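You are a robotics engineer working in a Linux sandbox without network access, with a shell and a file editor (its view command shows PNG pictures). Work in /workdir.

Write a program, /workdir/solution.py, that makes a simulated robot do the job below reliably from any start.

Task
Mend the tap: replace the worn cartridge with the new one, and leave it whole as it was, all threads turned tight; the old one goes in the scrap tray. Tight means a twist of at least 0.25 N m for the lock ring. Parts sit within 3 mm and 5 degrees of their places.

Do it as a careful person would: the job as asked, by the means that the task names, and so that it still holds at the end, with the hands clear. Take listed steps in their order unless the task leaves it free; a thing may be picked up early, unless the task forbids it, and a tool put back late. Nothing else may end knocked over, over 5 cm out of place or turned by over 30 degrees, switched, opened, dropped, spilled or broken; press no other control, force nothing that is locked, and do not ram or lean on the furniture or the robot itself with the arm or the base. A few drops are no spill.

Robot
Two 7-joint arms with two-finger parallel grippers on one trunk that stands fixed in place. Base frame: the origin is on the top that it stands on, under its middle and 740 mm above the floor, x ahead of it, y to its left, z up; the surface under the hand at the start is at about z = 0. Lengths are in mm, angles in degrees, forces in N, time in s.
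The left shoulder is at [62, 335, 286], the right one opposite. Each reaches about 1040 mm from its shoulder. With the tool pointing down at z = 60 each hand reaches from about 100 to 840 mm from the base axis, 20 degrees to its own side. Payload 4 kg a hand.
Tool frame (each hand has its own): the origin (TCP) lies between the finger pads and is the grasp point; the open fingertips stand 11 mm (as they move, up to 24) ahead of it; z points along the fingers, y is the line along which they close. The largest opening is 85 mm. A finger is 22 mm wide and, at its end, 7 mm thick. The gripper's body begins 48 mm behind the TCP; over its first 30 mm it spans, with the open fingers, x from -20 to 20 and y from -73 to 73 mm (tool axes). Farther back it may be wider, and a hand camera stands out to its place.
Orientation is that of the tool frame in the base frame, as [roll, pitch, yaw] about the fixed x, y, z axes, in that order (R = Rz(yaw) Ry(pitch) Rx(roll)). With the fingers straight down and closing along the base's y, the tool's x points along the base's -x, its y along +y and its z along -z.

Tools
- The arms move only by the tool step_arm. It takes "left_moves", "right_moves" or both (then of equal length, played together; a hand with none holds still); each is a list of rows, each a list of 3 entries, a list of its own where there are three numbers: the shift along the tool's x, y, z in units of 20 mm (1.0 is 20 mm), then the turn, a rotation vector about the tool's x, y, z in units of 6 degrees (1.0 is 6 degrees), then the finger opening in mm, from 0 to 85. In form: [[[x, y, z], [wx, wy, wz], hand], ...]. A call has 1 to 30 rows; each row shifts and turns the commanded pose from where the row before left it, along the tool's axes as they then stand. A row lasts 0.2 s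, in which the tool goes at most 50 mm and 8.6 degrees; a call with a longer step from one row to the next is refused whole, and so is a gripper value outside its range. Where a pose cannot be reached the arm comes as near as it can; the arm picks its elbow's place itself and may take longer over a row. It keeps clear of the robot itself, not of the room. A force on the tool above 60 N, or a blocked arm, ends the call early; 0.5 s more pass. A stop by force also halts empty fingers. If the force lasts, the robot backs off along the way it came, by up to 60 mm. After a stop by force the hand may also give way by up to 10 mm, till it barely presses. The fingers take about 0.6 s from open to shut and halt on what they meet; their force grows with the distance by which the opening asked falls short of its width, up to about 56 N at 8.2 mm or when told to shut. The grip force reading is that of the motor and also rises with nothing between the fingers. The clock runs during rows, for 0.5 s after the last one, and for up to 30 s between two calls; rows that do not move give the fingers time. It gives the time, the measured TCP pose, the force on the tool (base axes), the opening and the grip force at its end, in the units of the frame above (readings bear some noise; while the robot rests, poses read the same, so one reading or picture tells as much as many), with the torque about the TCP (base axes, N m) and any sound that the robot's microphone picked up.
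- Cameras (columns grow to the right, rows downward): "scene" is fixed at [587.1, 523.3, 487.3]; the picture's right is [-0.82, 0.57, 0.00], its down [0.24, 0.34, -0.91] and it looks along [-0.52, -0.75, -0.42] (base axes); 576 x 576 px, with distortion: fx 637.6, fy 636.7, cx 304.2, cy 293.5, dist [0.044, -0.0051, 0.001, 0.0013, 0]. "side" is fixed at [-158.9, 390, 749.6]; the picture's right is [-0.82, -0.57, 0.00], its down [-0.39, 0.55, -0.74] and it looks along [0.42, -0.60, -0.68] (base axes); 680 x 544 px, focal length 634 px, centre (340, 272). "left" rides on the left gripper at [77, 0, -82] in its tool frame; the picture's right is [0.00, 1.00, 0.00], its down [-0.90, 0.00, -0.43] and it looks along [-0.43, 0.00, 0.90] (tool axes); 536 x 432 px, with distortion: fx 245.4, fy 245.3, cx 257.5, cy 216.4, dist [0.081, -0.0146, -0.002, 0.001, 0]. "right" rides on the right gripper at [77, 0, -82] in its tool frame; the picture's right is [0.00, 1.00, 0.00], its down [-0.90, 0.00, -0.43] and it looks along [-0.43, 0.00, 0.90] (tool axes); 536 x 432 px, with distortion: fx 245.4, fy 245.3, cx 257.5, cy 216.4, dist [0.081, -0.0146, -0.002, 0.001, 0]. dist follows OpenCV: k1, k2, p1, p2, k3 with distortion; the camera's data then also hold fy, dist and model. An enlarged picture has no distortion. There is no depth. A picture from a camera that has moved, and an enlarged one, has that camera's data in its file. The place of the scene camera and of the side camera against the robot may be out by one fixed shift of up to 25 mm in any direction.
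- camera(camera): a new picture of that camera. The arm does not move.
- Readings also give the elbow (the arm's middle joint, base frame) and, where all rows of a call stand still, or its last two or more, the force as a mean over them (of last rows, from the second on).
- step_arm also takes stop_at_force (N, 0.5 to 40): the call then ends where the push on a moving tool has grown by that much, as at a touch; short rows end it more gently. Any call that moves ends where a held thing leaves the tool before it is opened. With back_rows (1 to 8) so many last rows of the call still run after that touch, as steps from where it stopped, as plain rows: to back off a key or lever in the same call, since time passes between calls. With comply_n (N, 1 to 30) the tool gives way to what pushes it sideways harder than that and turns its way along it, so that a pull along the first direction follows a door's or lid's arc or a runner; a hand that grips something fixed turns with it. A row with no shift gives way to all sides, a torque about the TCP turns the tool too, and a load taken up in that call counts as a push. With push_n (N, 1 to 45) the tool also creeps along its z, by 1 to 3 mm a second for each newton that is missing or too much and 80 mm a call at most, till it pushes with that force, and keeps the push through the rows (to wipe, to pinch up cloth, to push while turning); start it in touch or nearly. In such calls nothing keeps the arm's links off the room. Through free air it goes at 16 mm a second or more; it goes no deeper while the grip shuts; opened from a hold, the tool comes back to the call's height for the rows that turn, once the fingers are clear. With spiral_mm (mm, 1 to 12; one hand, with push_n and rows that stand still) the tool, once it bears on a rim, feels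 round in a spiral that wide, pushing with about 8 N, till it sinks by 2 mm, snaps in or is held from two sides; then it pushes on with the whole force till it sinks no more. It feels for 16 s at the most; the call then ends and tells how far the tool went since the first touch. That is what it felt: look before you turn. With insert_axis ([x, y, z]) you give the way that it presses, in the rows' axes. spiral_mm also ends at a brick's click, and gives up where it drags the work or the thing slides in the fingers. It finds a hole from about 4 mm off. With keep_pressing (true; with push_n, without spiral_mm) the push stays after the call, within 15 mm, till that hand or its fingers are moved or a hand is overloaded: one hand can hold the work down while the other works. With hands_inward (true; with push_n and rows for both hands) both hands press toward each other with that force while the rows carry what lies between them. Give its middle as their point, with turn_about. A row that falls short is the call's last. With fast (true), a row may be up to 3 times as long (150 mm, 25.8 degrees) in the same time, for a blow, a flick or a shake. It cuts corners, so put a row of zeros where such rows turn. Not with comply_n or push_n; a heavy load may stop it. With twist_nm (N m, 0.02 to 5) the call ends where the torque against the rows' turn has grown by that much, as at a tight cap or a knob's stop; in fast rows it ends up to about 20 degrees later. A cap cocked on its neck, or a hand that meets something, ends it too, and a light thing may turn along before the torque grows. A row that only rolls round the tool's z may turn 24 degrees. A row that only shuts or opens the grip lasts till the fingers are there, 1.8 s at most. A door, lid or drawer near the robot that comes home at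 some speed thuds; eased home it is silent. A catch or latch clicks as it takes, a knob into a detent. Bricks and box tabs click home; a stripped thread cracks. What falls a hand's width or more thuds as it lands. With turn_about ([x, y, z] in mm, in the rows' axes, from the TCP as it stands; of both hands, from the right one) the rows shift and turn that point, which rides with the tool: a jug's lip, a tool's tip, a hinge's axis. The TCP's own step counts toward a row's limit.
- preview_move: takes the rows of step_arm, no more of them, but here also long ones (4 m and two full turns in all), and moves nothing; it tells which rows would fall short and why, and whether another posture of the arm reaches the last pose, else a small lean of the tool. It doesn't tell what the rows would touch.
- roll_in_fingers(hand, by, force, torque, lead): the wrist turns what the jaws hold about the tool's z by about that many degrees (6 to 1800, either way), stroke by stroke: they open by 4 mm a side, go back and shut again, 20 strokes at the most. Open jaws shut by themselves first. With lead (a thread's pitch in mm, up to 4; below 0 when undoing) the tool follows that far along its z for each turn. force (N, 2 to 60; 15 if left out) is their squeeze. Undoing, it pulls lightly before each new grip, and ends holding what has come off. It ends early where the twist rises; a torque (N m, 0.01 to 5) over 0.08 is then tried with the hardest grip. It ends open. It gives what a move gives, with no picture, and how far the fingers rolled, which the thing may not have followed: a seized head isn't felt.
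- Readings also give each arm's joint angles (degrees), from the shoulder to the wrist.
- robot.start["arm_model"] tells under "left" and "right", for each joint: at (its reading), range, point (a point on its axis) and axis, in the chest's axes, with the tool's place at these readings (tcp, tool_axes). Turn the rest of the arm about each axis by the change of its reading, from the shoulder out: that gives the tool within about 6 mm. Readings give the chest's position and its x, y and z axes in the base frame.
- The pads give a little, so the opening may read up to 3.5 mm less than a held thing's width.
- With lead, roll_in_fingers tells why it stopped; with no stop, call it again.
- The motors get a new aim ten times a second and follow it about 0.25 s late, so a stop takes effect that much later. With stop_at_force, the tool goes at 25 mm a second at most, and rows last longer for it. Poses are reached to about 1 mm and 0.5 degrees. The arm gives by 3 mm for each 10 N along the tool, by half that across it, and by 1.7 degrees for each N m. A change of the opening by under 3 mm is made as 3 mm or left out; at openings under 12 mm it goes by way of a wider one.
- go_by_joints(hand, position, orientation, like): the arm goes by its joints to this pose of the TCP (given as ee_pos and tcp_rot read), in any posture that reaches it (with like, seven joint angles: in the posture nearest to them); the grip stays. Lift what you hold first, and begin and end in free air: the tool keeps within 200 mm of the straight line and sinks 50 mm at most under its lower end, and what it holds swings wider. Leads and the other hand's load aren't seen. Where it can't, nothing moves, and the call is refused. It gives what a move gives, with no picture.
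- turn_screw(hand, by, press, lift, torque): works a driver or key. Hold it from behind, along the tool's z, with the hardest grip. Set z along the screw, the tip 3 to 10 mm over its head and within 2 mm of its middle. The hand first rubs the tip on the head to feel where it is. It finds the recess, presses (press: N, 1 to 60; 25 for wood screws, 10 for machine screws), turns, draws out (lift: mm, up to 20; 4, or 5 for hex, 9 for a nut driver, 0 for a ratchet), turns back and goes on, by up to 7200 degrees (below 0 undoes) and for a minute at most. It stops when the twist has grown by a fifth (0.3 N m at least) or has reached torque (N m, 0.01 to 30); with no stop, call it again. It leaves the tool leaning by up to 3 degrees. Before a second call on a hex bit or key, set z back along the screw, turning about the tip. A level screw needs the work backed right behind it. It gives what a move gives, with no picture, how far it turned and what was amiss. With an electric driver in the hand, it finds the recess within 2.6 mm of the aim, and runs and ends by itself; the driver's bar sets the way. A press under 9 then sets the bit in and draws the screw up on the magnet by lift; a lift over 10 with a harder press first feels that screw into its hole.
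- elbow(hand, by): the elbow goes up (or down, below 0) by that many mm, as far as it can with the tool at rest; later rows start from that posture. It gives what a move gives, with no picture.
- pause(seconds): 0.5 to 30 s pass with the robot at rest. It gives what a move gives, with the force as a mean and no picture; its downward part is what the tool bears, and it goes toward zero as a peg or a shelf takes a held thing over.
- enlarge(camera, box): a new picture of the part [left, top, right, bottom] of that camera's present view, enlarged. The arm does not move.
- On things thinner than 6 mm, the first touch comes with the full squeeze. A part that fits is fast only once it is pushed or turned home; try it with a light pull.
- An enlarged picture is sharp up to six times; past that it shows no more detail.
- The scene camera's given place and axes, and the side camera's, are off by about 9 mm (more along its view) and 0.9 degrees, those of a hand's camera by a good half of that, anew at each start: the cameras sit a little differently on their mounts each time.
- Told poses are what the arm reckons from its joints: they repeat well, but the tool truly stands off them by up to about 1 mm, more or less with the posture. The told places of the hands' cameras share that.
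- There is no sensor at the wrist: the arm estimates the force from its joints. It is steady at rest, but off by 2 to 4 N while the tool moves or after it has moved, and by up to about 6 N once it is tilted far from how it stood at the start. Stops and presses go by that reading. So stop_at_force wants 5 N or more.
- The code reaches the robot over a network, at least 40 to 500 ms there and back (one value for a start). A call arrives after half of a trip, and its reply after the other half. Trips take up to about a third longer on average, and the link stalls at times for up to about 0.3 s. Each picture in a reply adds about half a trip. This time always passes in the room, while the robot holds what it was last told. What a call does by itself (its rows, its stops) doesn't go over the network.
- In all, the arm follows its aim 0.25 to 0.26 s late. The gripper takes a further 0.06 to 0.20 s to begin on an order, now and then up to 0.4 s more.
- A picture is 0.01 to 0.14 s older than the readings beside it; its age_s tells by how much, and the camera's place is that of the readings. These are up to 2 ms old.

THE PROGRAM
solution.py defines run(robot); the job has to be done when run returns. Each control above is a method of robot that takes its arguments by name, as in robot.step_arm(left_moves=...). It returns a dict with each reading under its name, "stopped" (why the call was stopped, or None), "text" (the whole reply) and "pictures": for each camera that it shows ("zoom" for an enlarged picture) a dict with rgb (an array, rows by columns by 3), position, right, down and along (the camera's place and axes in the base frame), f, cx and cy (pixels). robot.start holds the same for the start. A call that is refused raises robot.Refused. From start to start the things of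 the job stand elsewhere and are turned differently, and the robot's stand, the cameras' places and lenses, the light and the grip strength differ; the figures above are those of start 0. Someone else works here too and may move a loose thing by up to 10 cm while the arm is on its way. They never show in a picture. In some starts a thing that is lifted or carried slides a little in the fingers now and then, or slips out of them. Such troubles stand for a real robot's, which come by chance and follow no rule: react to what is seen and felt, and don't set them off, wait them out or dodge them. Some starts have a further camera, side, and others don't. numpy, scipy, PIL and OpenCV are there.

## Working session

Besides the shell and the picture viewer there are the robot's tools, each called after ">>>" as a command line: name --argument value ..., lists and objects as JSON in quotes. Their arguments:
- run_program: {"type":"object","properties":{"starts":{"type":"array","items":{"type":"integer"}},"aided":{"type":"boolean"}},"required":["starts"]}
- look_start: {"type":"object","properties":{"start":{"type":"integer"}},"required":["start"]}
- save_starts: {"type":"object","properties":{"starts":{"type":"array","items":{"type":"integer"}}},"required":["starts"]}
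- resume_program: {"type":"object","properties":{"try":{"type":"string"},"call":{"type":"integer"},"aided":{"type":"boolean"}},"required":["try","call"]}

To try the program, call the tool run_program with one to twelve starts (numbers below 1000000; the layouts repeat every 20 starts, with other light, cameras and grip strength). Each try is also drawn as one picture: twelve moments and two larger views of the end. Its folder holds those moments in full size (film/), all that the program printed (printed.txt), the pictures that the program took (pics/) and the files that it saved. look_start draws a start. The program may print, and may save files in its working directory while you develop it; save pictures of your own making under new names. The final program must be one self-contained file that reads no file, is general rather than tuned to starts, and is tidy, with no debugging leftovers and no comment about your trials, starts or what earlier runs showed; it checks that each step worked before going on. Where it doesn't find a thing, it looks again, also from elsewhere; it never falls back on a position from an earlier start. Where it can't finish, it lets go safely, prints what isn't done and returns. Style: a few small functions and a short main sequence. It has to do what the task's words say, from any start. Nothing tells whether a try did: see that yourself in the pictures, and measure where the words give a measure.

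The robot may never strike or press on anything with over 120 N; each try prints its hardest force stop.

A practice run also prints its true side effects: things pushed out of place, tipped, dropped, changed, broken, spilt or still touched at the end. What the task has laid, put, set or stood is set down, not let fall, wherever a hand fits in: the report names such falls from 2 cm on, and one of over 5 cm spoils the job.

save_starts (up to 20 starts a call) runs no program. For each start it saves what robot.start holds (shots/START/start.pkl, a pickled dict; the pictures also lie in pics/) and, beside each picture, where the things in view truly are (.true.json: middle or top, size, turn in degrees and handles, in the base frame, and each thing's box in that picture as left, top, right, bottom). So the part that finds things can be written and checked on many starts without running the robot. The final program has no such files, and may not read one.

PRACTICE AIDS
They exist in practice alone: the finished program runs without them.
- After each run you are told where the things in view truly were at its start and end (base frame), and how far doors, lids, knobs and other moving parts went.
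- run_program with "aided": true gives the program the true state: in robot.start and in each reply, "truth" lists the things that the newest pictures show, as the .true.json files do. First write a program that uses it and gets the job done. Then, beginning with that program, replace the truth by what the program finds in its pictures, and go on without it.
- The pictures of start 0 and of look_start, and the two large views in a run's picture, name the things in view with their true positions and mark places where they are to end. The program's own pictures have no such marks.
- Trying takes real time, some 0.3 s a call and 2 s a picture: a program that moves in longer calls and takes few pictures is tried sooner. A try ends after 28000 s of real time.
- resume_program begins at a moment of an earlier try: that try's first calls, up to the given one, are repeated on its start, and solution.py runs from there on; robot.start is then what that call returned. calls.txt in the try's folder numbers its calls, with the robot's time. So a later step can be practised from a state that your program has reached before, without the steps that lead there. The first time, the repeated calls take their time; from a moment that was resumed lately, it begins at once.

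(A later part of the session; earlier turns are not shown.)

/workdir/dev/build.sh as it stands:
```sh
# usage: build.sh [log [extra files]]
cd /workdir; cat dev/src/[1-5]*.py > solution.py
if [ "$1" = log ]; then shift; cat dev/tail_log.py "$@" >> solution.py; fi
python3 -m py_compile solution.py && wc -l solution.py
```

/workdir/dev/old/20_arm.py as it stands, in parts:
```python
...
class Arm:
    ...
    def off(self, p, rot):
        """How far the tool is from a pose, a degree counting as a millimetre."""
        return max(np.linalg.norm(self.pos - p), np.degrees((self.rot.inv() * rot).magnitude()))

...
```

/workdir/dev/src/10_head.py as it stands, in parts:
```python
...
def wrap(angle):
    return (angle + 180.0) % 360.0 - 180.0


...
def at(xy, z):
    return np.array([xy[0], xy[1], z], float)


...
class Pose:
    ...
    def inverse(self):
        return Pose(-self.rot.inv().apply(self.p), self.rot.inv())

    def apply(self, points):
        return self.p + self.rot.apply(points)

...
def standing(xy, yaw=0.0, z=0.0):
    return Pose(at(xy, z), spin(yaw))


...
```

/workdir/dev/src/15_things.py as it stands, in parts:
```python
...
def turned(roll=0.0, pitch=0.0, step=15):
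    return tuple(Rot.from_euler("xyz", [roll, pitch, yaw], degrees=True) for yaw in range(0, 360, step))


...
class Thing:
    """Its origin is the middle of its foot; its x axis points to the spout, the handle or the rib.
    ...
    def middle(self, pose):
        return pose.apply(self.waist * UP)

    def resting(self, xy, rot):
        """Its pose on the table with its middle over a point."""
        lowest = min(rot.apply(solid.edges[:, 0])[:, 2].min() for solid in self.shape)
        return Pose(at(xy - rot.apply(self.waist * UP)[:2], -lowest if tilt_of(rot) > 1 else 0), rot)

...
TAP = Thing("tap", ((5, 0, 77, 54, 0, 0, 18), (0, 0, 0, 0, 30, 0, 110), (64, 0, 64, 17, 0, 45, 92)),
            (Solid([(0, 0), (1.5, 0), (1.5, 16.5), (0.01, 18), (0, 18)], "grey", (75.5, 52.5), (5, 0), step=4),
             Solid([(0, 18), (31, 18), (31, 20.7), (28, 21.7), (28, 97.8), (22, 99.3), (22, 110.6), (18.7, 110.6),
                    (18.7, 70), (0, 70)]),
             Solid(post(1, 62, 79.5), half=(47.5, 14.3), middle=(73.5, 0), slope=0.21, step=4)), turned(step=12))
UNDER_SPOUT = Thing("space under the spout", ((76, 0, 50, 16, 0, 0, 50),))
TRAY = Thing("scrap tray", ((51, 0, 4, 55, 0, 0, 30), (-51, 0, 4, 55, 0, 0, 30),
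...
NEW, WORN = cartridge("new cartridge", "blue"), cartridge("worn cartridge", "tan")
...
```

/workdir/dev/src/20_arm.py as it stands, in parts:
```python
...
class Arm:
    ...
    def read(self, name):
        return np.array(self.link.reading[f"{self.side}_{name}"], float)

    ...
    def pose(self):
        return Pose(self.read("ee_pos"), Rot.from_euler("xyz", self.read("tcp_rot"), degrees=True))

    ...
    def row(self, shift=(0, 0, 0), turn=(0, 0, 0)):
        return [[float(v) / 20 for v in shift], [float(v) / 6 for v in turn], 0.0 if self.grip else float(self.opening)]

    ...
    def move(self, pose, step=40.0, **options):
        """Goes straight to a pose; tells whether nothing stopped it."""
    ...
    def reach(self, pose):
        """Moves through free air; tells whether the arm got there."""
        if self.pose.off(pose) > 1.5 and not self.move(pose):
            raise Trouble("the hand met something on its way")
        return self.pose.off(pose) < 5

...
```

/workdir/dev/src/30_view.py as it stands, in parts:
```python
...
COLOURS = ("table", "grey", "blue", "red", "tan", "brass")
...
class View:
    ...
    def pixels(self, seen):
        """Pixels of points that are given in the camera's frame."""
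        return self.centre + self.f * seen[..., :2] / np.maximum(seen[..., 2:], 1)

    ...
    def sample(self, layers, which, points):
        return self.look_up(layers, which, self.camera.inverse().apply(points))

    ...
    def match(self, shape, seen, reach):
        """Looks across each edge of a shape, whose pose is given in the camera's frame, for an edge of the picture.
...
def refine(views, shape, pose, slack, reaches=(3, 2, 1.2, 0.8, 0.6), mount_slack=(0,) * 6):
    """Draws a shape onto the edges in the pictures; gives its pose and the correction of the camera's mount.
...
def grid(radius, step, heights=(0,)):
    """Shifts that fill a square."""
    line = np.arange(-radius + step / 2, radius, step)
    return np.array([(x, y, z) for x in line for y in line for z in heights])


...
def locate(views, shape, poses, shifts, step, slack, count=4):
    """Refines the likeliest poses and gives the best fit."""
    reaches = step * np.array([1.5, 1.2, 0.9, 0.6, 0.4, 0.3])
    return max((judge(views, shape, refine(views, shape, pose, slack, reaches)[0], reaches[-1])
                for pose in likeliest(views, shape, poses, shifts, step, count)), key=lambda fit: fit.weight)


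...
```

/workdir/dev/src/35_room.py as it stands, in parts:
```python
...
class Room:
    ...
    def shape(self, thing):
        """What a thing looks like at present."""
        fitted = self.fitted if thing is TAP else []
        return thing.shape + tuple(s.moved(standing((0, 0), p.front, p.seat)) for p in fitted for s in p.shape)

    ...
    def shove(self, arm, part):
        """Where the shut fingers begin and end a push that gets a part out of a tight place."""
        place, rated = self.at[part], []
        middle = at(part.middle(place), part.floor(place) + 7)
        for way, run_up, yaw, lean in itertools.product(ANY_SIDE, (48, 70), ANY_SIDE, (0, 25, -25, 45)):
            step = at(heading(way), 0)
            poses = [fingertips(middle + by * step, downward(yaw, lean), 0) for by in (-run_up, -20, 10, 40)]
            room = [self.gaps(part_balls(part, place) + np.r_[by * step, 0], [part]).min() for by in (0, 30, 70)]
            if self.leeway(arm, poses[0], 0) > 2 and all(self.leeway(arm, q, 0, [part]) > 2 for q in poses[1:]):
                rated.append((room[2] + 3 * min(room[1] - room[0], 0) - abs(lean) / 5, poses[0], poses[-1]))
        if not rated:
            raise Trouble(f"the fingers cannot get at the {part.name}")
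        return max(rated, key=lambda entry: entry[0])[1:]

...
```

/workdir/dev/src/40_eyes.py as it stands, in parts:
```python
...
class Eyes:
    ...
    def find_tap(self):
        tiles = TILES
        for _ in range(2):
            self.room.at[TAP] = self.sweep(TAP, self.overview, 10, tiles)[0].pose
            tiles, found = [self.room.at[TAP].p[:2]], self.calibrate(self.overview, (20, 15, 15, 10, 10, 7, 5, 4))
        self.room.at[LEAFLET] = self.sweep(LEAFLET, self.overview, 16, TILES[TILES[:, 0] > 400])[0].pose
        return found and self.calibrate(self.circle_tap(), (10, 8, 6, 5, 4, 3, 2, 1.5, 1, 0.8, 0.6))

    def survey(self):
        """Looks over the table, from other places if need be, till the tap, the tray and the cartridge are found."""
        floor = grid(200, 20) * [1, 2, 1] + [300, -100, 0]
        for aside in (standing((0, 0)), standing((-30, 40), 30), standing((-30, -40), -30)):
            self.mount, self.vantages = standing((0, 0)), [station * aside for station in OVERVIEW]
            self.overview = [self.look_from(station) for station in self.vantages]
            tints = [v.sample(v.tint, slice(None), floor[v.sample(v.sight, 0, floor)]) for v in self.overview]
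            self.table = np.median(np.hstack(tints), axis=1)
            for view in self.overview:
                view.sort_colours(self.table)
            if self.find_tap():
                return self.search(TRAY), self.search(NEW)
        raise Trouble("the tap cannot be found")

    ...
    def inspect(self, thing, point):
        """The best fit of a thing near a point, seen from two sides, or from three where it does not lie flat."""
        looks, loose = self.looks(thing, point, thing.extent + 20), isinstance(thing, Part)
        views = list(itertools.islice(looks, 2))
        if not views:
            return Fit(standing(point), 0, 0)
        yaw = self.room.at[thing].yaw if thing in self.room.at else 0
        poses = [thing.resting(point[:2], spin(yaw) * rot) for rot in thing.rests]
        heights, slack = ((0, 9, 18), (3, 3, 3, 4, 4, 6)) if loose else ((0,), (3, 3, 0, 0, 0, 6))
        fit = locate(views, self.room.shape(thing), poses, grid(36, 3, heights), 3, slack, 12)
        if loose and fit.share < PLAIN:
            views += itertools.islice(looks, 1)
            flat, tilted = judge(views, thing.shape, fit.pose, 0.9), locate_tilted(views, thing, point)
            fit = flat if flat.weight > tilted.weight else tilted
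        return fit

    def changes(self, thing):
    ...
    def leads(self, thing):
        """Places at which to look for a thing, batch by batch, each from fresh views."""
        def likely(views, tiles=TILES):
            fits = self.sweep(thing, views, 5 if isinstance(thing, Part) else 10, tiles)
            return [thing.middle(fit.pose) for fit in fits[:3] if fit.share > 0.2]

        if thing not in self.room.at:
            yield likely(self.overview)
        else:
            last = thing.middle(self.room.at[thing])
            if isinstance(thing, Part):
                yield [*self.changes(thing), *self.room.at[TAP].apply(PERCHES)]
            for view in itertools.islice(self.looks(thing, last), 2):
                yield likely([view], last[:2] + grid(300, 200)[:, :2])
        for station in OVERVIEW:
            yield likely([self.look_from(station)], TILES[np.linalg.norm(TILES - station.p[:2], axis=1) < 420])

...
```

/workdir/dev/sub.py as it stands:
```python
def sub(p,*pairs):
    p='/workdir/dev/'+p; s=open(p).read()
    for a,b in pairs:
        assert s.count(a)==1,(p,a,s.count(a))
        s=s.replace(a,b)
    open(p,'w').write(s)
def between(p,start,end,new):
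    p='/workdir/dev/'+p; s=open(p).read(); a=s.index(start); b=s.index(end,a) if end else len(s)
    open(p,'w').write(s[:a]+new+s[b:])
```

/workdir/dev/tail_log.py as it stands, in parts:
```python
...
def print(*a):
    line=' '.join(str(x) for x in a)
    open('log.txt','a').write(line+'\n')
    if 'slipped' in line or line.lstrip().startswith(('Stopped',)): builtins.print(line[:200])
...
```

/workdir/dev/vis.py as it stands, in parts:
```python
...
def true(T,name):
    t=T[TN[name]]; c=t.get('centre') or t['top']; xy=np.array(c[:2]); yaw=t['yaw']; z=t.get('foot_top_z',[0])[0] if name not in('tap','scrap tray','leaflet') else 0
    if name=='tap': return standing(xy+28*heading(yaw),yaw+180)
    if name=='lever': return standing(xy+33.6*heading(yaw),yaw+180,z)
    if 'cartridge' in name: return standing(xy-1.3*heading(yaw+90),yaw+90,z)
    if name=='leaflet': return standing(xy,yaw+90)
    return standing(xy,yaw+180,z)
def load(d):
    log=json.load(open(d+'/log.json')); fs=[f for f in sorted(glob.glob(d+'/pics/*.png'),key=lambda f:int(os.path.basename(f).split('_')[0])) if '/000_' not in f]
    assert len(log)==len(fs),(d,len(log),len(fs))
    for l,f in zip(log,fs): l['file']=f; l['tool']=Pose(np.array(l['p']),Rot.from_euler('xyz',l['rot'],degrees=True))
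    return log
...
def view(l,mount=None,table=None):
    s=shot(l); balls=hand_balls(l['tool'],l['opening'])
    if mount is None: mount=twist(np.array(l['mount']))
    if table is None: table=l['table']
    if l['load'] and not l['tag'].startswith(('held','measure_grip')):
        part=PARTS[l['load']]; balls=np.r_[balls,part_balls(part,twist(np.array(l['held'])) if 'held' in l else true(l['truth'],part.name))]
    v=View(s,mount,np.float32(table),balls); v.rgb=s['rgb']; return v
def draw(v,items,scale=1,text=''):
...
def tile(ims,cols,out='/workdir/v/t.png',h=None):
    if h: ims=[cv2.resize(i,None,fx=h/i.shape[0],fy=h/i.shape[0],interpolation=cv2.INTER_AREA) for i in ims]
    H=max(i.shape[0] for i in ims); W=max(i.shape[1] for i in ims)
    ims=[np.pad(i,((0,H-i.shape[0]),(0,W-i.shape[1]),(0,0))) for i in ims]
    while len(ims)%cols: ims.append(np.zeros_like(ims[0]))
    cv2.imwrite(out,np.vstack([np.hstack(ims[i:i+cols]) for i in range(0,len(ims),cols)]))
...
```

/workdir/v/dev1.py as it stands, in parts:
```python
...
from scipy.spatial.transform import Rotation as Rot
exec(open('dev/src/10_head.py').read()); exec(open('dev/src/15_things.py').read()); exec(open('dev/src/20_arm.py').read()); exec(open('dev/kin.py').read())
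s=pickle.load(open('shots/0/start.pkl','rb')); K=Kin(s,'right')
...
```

View /workdir/v/t.png

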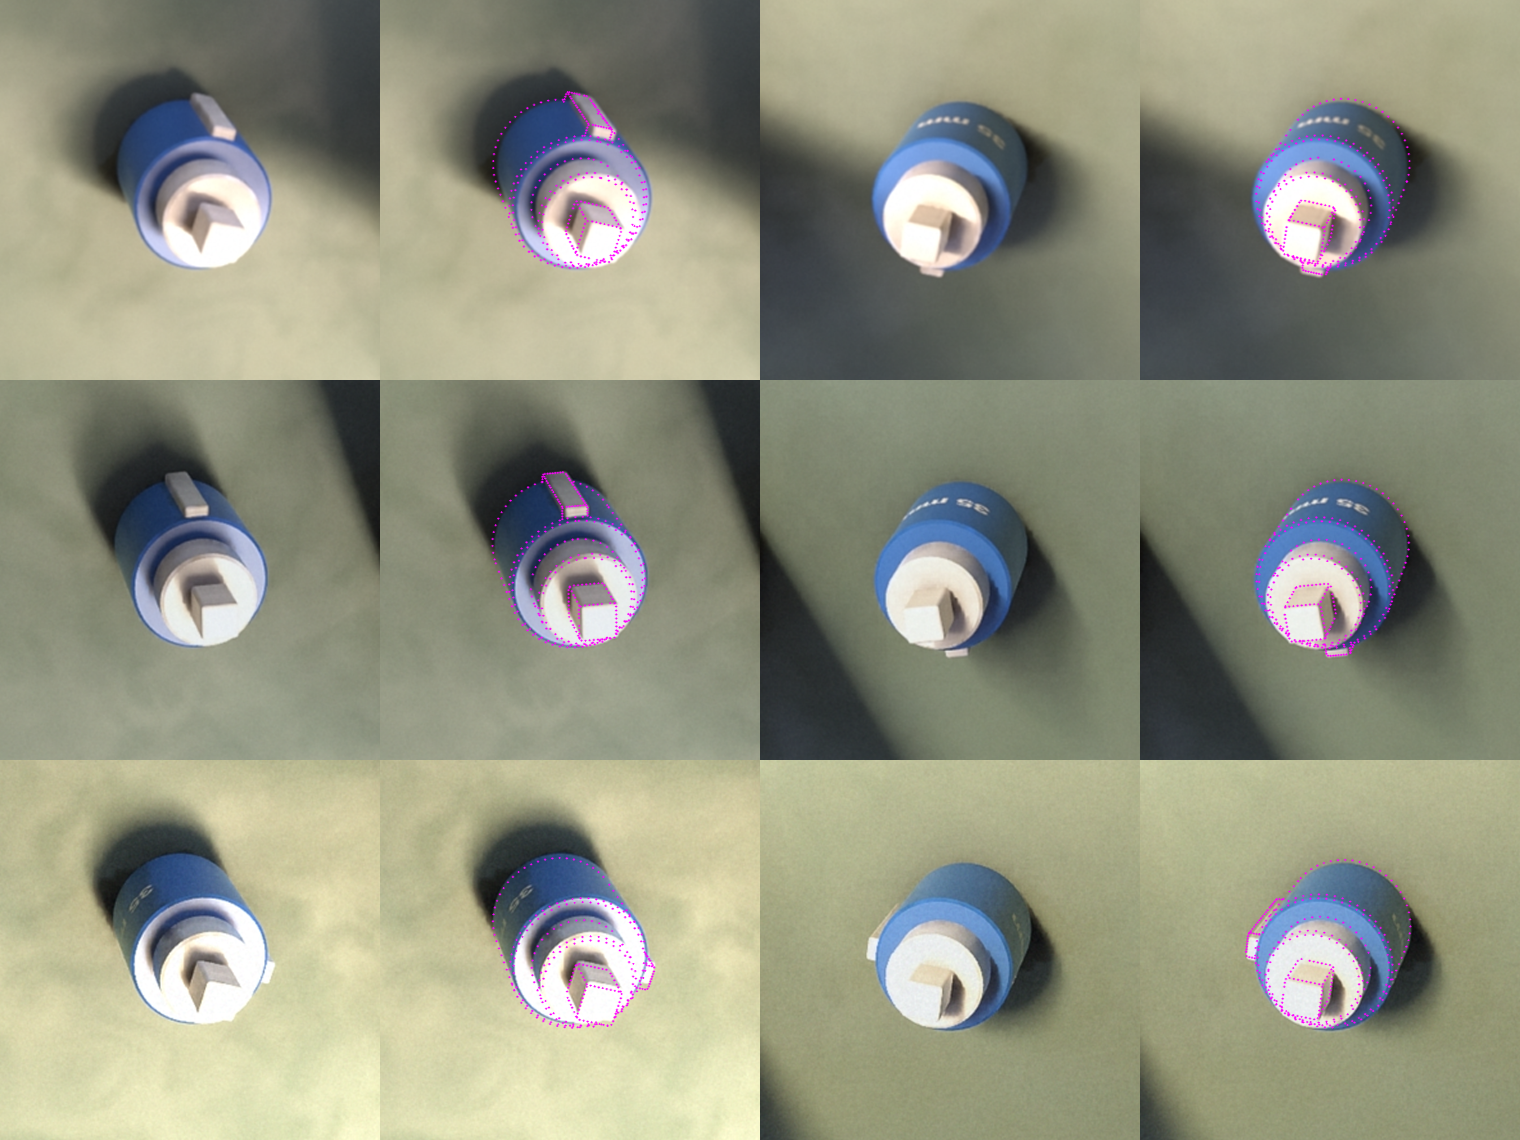

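```bash
cd /workdir; export OMP_NUM_THREADS=1 OPENBLAS_NUM_THREADS=1; cat > v/rib2.py <<'E'
import sys; sys.path.insert(0,'/workdir/dev')
from vis import *
import re
cases=[]
for d in sorted(glob.glob('/workdir/runs/02[5-9]_*')+glob.glob('/workdir/runs/03[0-37]_*')):
    try: log=load(d)
    except Exception as e: continue
    for line in open(d+'/log.txt'):
        m=re.match(r'\s+inspect new cartridge at \[(.*?)\] ([\d.]+) (-?\d+ )?\[(.*?)\] err \[(.*?)\].*pic (\d+)',line)
        if m and float(m[2])>.55 and np.linalg.norm([float(x) for x in m[5].split()[:3]])<6:
            n=int(m[6]); cases.append((d[14:],log[n:n+2]))
print(len(cases))
R=3*np.array([1.5,1.2,.9,.6,.4,.3]); res=[]
for d,ls in cases:
    vs=[view(l) for l in ls]; q=true(ls[-1]['truth'],'new cartridge'); row=[]
    q=refine(vs,NEW.shape[:3],q,(3,3,3,4,4,6),R)[0]
    own=[refine([v],NEW.shape[:3],q,(2,2,0,0,0,0),(2,1.2,.8))[0] for v in vs]
    for yaw in (0,90,180,270):
        t=np.zeros(4); c=np.zeros(2)
        for v,p in zip(vs,own):
            p=p*standing((0,0),yaw); seen=v.camera.inverse()*p
            pts,_,plain=v.match(NEW.shape,seen,0.7); on=pts[:,0]>17.8
            t+=(np.count_nonzero(plain[on]),on.sum(),plain[on].sum(),0)
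            inner=pts[on]*[0.5,0.5,1]+[9.4,0,0]
            c+=(v.sample(v.colours,1,p.apply(inner)).sum() if on.any() else 0,on.sum())
        row.append([*t[:3],c[0]])
    res.append(row)
pickle.dump((res,[d for d,_ in cases]),open('/workdir/v/rib.pkl','wb'))
res=np.array(res)
for name,col in (('edges',0),('plain',2),('grey',3)):
    for k in (.3,.4,.5,.6,.7):
        s=res[...,col]-k*res[...,1]; m=s[:,0]-s[:,1:].max(axis=1); print(name,k,'wrong',(m<=0).sum(),np.sort(m)[:5].round())
    s=res[...,col]/(res[...,1]+10); m=s[:,0]-s[:,1:].max(axis=1); print(name,'ratio wrong',(m<=0).sum(),np.sort(m)[:5].round(2),np.sort(s[:,0])[:3],np.sort(s[:,1:].max(axis=1))[-3:])
E
time python3 v/rib2.py
```

```text
60
edges 0.3 wrong 1 [-11.   6.   8.  11.  17.]
edges 0.4 wrong 1 [-9.  7.  9. 11. 18.]
edges 0.5 wrong 1 [-7.  8. 10. 11. 18.]
edges 0.6 wrong 1 [-5. 10. 10. 11. 17.]
edges 0.7 wrong 1 [-3. 11. 11. 11. 17.]
edges ratio wrong 1 [-0.11  0.06  0.1   0.11  0.19] [0.2  0.26 0.3 ] [0.37 0.38 0.38]
plain 0.3 wrong 1 [-3.  2. 11. 11. 19.]
plain 0.4 wrong 1 [-1.  4. 11. 12. 19.]
plain 0.5 wrong 0 [ 1.  5. 11. 12. 19.]
plain 0.6 wrong 0 [ 3.  6. 11. 13. 19.]
plain 0.7 wrong 0 [ 4.  7. 11. 14. 19.]
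plain ratio wrong 1 [-0.05  0.01  0.1   0.12  0.22] [0.15 0.2  0.21] [0.26 0.27 0.27]
grey 0.3 wrong 1 [-11.  22.  23.  26.  26.]
grey 0.4 wrong 1 [-9. 21. 23. 26. 28.]
grey 0.5 wrong 1 [-8. 20. 22. 26. 30.]
grey 0.6 wrong 1 [-6. 18. 22. 27. 30.]
grey 0.7 wrong 1 [-4. 17. 22. 27. 30.]
grey ratio wrong 1 [-0.    0.27  0.28  0.31  0.32] [0.31 0.4  0.41] [0.33 0.33 0.88]
real	0m8.074s
user	0m7.843s
sys	0m0.120s
```

```bash
cd /workdir; export OMP_NUM_THREADS=1 OPENBLAS_NUM_THREADS=1; cat >> v/rib2.py <<'E'
s=res[...,3]+res[...,2]-1.0*res[...,1]; m=s[:,0]-s[:,1:].max(axis=1); print('both',np.sort(m)[:6].round())
ims=[]
for i in np.argsort(m)[:3]:
    d,ls=cases[i]; print(d,res[i].round().tolist()); q=true(ls[-1]['truth'],'new cartridge')
    for v in [view(l) for l in ls]:
        u=v.pixels(v.camera.inverse().apply(NEW.middle(q))).astype(int); r=int(v.f*55/np.linalg.norm(v.camera.p-q.p))
        for items in ([],[(NEW.shape,q)]):
            im=draw(v,items,2); ims.append(cv2.resize(im[max(2*(u[1]-r),0):2*(u[1]+r),max(2*(u[0]-r),0):2*(u[0]+r)],(330,330)))
tile(ims,4)
E
python3 v/rib2.py | tail -4
```

```text
both [ 2. 48. 51. 57. 58. 64.]
032_start3 [[26.0, 77.0, 18.0, 76.0], [25.0, 96.0, 19.0, 93.0], [13.0, 74.0, 10.0, 56.0], [23.0, 88.0, 19.0, 81.0]]
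033_start202 [[29.0, 72.0, 27.0, 37.0], [20.0, 87.0, 13.0, 13.0], [12.0, 73.0, 9.0, 8.0], [23.0, 79.0, 18.0, 0.0]]
037_start217 [[18.0, 82.0, 14.0, 53.0], [8.0, 94.0, 3.0, 0.0], [7.0, 82.0, 3.0, 13.0], [9.0, 95.0, 5.0, 0.0]]
```

View /workdir/v/t.png

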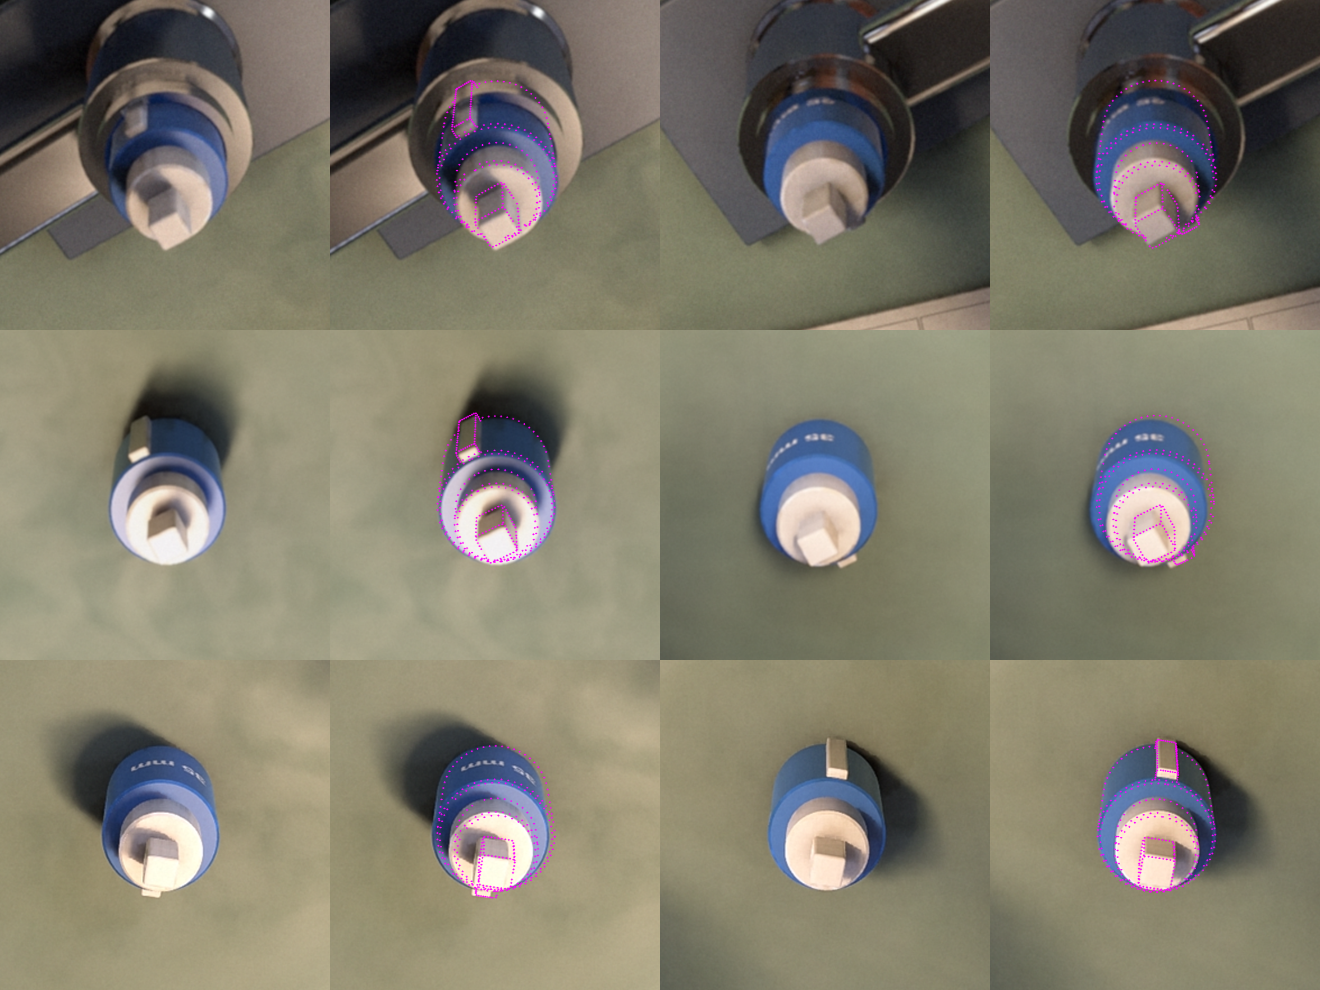

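```bash
cd /workdir; export OMP_NUM_THREADS=1 OPENBLAS_NUM_THREADS=1; python3 - <<'E'
import sys; sys.path.insert(0,'dev')
from sub import *
open('dev/src/30_view.py','a').write('''

def turned_to_rib(views, pose):
    """The new cartridge's pose, turned on its axis till its pale rib lies where the pictures show it."""
    def evidence(view, pose):
        points, _, plain = view.match(NEW.shape, view.camera.inverse() * pose, 0.7)
        rib = points[:, 0] > 17.8
        inside = pose.apply(points[rib] * [0.5, 0.5, 1] + [9.4, 0, 0])
        return (plain[rib] + view.sample(view.colours, COLOURS.index("grey"), inside) - 1).sum()

    poses = [pose * standing((0, 0), yaw) for yaw in range(0, 360, 5)]
    return max(poses, key=lambda q: sum(evidence(view, q) for view in views))
''')
E
cat > v/rib3.py <<'E'
exec(open('/workdir/v/rib2.py').read().split("R=3*")[0])
rng=np.random.default_rng(0); out=[]
for d,ls in cases:
    vs=[view(l) for l in ls]; q=true(ls[-1]['truth'],'new cartridge')
    if q.p[2]>20: continue
    slack=(3,3,3,4,4,6)
    fit=locate(vs,NEW.shape,[NEW.resting(q.p[:2]+rng.normal(0,3,2),r) for r in turned()],grid(15,3,(0,9)),3,slack,12)
    flip=locate(vs,NEW.shape,[fit.pose*standing((0,0),180)],grid(1,2),3,slack)
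    t=time.time(); a=turned_to_rib(vs,fit.pose); t=time.time()-t; b=turned_to_rib(vs,flip.pose)
    c=locate(vs,NEW.shape,[b],grid(1,2),3,slack)
    out.append([wrap(p.yaw-q.yaw) for p in (fit.pose,a,b,c.pose)]+[fit.weight,c.weight,t])
out=np.array(out); print(len(out)); print(np.sort(np.abs(out[:,:4]),axis=0)[-6:].round(1)); print(np.sort(out[:,4:],axis=0)[:4],out[:,-1].max())
E
time python3 v/rib3.py
```

```text
60
59
[[  2.4   2.    3.3   1.2]
 [  2.5   2.2   3.5   1.4]
 [ 15.7   2.4   3.6   1.4]
 [ 93.2   2.5   3.8   2.3]
 [175.2   3.2   4.    2.6]
 [178.2   4.1   7.8   2.7]]
[[208.37 161.12   0.3 ]
 [213.6  206.39   0.31]
 [217.5  206.6    0.31]
 [219.6  216.19   0.32]] 0.4535682201385498
real	1m57.651s
user	1m55.871s
sys	0m0.578s
```

```bash
cd /workdir; export OMP_NUM_THREADS=1 OPENBLAS_NUM_THREADS=1; python3 - <<'E'
import sys; sys.path.insert(0,'dev')
from sub import *
sub('src/15_things.py',
('UNDER_SPOUT = Thing(','''WALLS = Thing("walls round the tap's bench, and what is kept in its corners",
              ((600, 0, 100, 900, 0, 0, 1200), (0, 960, 900, 100, 0, 0, 1200),
               (440, 560, 70, 90, 0, 0, 80), (440, -560, 70, 90, 0, 0, 80)))
UNDER_SPOUT = Thing('''))
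sub('src/20_arm.py',
('''        if self.pose.off(pose) > 1.5 and not self.move(pose):
            raise''','''        start = self.pose
        if start.off(pose) > 1.5 and not self.move(pose):
            self.move(start)
            raise'''),
('"""Moves through free air; tells whether the arm got there."""','"""Moves through free air, or back if it meets something; tells whether the arm got there."""'))
sub('src/40_eyes.py',
('''            if self.find_tap():
''','''            if self.find_tap():
                self.room.at[WALLS] = standing(self.room.at[TAP].p)
'''),
('''            fit = flat if flat.weight > tilted.weight else tilted
        return fit
''','''            fit = flat if flat.weight > tilted.weight else tilted
        return replace(fit, pose=turned_to_rib(views, fit.pose)) if thing is NEW else fit
'''),
('''            if isinstance(thing, Part):
                yield [*self.changes''','''            if isinstance(thing, Part):
                yield [last]
                yield [*self.changes'''))
E
sed -n 1,60p v/e7.py; cat dev/tail_drop.py
```

```text
import sys; sys.path.insert(0,'/workdir/dev')
from vis import *
seed=int(sys.argv[1]); N=int(sys.argv[2]); rng=np.random.default_rng(seed)
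class L: reading={}
def arm(side,pose,other=None,grip=None):
    a=Arm(L,side); a.other=other; a.grip=grip
    j=a.posture(pose,180) or [0]*7
    L.reading.update({f'{side}_ee_pos':pose.p,f'{side}_tcp_rot':pose.rot.as_euler('xyz',degrees=True),f'{side}_joint angles':j,f'{side}_opening':85,f'{side}_elbow':a.shoulder+[0,0,400]}); return a
left=arm('left',REST['left'])
logs=[json.load(open(r+'/log.json')) for r in sorted(glob.glob('/workdir/runs/025_*'))]
def go(room,a,goal,notes):
    if not room.route(a,goal):
        notes.append('viaREST'); g,o=a.grip,a.opening; a=arm('right',REST['right'],left,g); a.opening=o
        if not room.route(a,goal): raise Trouble('no route')
    b=arm('right',goal,left,a.grip); b.opening=a.opening; return b
for k in range(N):
    log=logs[rng.integers(len(logs))]; cands=[l for l in log if l['load'] and 'new cartridge' in l['at'] or l['load']=='new cartridge' or l['load'] and 'worn cartridge' in l['at']]
    cands=[l for l in cands if l["load"]==os.environ.get("ONLY",l["load"])]
    l=cands[rng.integers(len(cands))]; part=PARTS[l['load']]
    room=Room(); room.at.update({PARTS[n]:twist(np.array(v)) for n,v in l['at'].items() if n in PARTS}); room.fitted=[PARTS[n] for n in l['fitted'] if n!=part.name]; room.at.pop(part,None)
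    while True:
        rot=part.rests[rng.integers(len(part.rests))] if part not in(DOME,RING) else part.rests[rng.integers(3)]
        place=part.resting(np.array(l['p'][:2])+rng.normal(0,70,2),spin(rng.uniform(0,360))*rot)
        pts=np.vstack([s.moved(place).edges[::8,0] for s in part.shape])
        if room.gaps(np.c_[pts,np.zeros(len(pts))]).min()>0.5 and room.gaps(np.c_[pts,np.zeros(len(pts))]).min()<float(os.environ.get('NEAR',999)): break
    if len(sys.argv)>3 and str(k+1) not in sys.argv[3:]: continue
    first=place; notes=[]; t0=time.time(); a=arm('right',REST['right'],left); out='TOO MANY'
    near=min(((round(gaps(np.c_[pts,np.zeros(len(pts))],t,q).min()),t.name) for t,q in room.things().items()))
    try:
        for stage in range(7):
            room.at[part]=place; st=list(room.stations(a,part.middle(place)))
            if len(st)<2: raise Trouble(f'{len(st)} stations')
            a=go(room,a,st[1],notes)
            g=room.grasp(a,part,place)
            if g is None:
                b,e=room.shove(a,part); a.opening=0; a=go(room,a,b.backed(75),notes); d=(e.p-b.p)/np.linalg.norm(e.p-b.p); notes.append(f'SHOVE{bearing(d):.0f}'); a=arm('right',e.backed(70),left)
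                place=Pose(place.p+70*d,place.rot); continue
            p=place*g.tool; a.opening=g.opening; notes.append(f'[t{tilt_of(place.rot):.0f} w{g.width} l{180-tilt_of(p.rot):.0f} lw{room.leeway(a,p,g.opening,[part]):.0f}]')
            a=go(room,a,p.backed(75),notes); del room.at[part]; a=arm('right',p,left,g); up=room.way_up(a); a=arm('right',up.raised(25),left,g)
            if np.linalg.norm(up.p-p.p)>7: notes.append(f'out{np.linalg.norm(up.p-p.p):.0f}')
            if part is WORN and g.width==10: a=go(room,a,(room.in_tray(a)*g.tool).raised(75),notes); out='ok'; break
            if g.direct and part is not WORN: a=go(room,a,(room.seat(part)*g.tool).raised(100),notes) if part is not RING else a; out='ok'; break
            if len(sys.argv)>3: r=righted(g)
            new=room.spot(a,lambda b:True); q=new*g.tool; a=go(room,a,q.raised(45),notes)
            a=arm('right',q.backed(75),left); a.opening=g.opening
            if tilt_of(new.rot)>part.recovers: place=part.resting(part.middle(new)[:2],min((spin(y)*r for r in part.rests[::1] for y in (0,7)),key=lambda r:(r.inv()*new.rot).magnitude() if part not in(DOME,RING) else np.linalg.norm(r.apply(UP)-new.rot.apply(UP))))
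            else: place=standing(new.p,yaw_and_tilt(new.rot*downward(0))[0])
    except Trouble as e:
        out="FAIL "+str(e)
        if a.grip and "free" in out:
            g=a.grip; r=righted(g); q=levelled(part.resting(np.zeros(2),r))*g.tool; print("  righted",tilt_of(r),"lean",180-tilt_of(q.rot),"slant",slant_of(q.rot),"camera z",q.rot.apply([1,0,0])[2],"over",over_table(hand_balls(q,g.opening)),over_table(hand_balls(q,85)),"tool",g.tool.p,g.tool.rot.as_euler("xyz",degrees=True))
    print(out,part.name,part.middle(first).round(),'near',near,*notes,room.at[TAP].p.round(),f'{time.time()-t0:.0f}s',flush=True)


# ================= development only: lets parts fall on purpose
import zlib
DROP=dict(mode='mix',times=1,parts=('dome','lock ring','worn cartridge','new cartridge','lever'))
D.dropped={}
def _let_fall(job):
    h=job.hand; g=h.grip; held=h.pose*g.tool.inverse()
    print('   DROP',g.part.name,'from',np.r_[held.p,held.yaw],'rel tap',job.room.at[TAP].inverse().apply(held.p))
    h.jaws(g.width+7); h.play([h.row()]*5); h.jaws(0)
    raise Dropped(f'the {g.part.name} was let fall')
def _carry(name):
    f=getattr(Job,name)
    def g(self):
        h=self.hand; part=h.grip.part; key=(part.name,D.step); rng=D.rng
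        if name==D.step and part.name in DROP['parts'] and D.dropped.get(key,0)<DROP['times'] and 180-tilt_of(h.grip.tool.rot)<12 and self.room.leeway_at_tap(h,h.grip)>10:
            D.dropped[key]=D.dropped.get(key,0)+1
            off=rng.choice([0,0,4,10,20,35])*heading(rng.uniform(0,360)) if DROP['mode']=='tap' or DROP['mode']=='mix' and rng.random()<0.5 else rng.uniform(60,220)*heading(rng.uniform(130,260))
            low=122 if 'cartridge' in part.name else 146
            goal=self.room.at[TAP]*standing(off,part.front,low+rng.uniform(0,45))*h.grip.tool
            if self.room.route(h,goal) and self.room.clearance(h,goal)>-8: self.travel(goal); _let_fall(self)
        return f(self)
    g.__name__=name; setattr(Job,name,g)
for n in ('park','scrap','fit'): _carry(n)
_bring=Job.bring
def bring(self,part,put):
    if not hasattr(D,'rng'): D.rng=np.random.default_rng(zlib.crc32(np.asarray(self.link.robot.start['pictures']['scene']['rgb']).tobytes()))
    D.step=put.__name__; return _bring(self,part,put)
Job.bring=bring
_changes=Eyes.changes
def changes(self,thing):
    old=D.tag; D.tag='changes:'+thing.name; pts=list(_changes(self,thing)); D.tag=old; t=D.T[TN[thing]]
    print('   LANDED',thing.name,t['centre'],'rel',self.room.at[TAP].inverse().apply(t['centre']),'yaw',t['yaw'],'tilt',t['tilt'],'leads',*[p.round() for p in pts],'pic',len(D.log)-3)
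    return pts
Eyes.changes=changes
```

```bash
cd /workdir; export OMP_NUM_THREADS=1 OPENBLAS_NUM_THREADS=1; sed -i "s#runs/025_\*'#runs/03[37]_*'#; s/room.at.pop(part,None)$/room.at.pop(part,None); room.at[WALLS]=standing(room.at[TAP].p)/" v/e7.py; (timeout 540 python3 v/e7.py 71 70 > v/o1.txt 2>&1 &  ONLY='new cartridge' timeout 540 python3 v/e7.py 72 60 > v/o2.txt 2>&1; wait); cat v/o1.txt v/o2.txt | cut -d' ' -f1 | sort | uniq -c; cat v/o1.txt v/o2.txt | grep -v "^ok" | cut -c1-250; cat v/o1.txt v/o2.txt | awk '{print $NF}' | sort -n | tail -3
```

```text
      7 FAIL
    123 ok
FAIL the fingers cannot get at the new cartridge new cartridge [111.   3.  20.] near (5, 'tap') [191. -50.   0.] 3s
FAIL the fingers cannot get at the lever lever [264. 204.  28.] near (9, 'scrap tray') [290.  48.   0.] 3s
FAIL the fingers cannot get at the lock ring lock ring [391.  43.  25.] near (1, 'leaflet') [291.  50.   0.] 3s
FAIL the fingers cannot get at the dome dome [112.  33.  28.] near (1, 'tap') [190. -50.   0.] 3s
FAIL the fingers cannot get at the dome dome [ 60. -75.  28.] near (11, 'trunk') [190. -50.   0.] 3s
FAIL the fingers cannot get at the new cartridge new cartridge [261. 104.  20.] near (4, 'scrap tray') [290. -51.   0.] 4s
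FAIL the fingers cannot get at the new cartridge new cartridge [214.  11.  20.] near (1, 'tap') [ 241. -102.    0.] 3s
10s
10s
11s
```

```bash
cd /workdir; export OMP_NUM_THREADS=1 OPENBLAS_NUM_THREADS=1; cp dev/src/35_room.py v/35_keep.py; python3 - <<'E'
import sys; sys.path.insert(0,'dev')
from sub import *
sub('src/35_room.py',
('''            if self.leeway(arm, poses[0], 0) > 2 and all(self.leeway(arm, q, 0, [part]) > 2 for q in poses[1:]):
                rated.append((room[2] + 3 * min(room[1] - room[0], 0) - abs(lean) / 5, poses[0], poses[-1]))
''','''            leeway = self.leeway(arm, poses[0], 0)
            if leeway > -3:
                leeway = min(leeway, 2, *(self.leeway(arm, q, 0, [part]) for q in poses[1:]))
            if leeway > -3:
                gain = room[2] + 3 * min(room[1] - room[0], 0)
                rated.append((gain + 20 * leeway - abs(lean) / 5, poses[0], poses[-1]))
'''))
E
grep -n -v "^ok" v/o1.txt | cut -d: -f1 | xargs > v/k1; grep -n -v "^ok" v/o2.txt | cut -d: -f1 | xargs > v/k2; (python3 v/e7.py 71 70 $(cat v/k1) & ONLY='new cartridge' python3 v/e7.py 72 60 $(cat v/k2); wait) | cut -c1-250
```

```text
FAIL the fingers cannot get at the new cartridge new cartridge [111.   3.  20.] near (5, 'tap') [191. -50.   0.] 3s
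ok new cartridge [261. 104.  20.] near (4, 'scrap tray') SHOVE180 [t90 w36 l34 lw18] [t0 w10 l0 lw72] [290. -51.   0.] 5s
ok lever [264. 204.  28.] near (9, 'scrap tray') SHOVE0 [t90 w25 l0 lw3] [t0 w48 l0 lw54] [290.  48.   0.] 4s
ok new cartridge [214.  11.  20.] near (1, 'tap') SHOVE60 SHOVE0 [t90 w36 l20 lw6] [t0 w10 l0 lw72] [ 241. -102.    0.] 8s
ok lock ring [391.  43.  25.] near (1, 'leaflet') SHOVE90 SHOVE90 SHOVE90 [t90 w50 l15 lw3] [t0 w50 l0 lw56] [291.  50.   0.] 10s
FAIL the fingers cannot get at the dome dome [112.  33.  28.] near (1, 'tap') [190. -50.   0.] 3s
FAIL the fingers cannot get at the dome dome [ 60. -75.  28.] near (11, 'trunk') [190. -50.   0.] 3s
```

```bash
cd /workdir; awk 'length>120{print FILENAME":"FNR": "length}' dev/src/*.py; bash dev/build.sh log
```

```text
1626 solution.py
```

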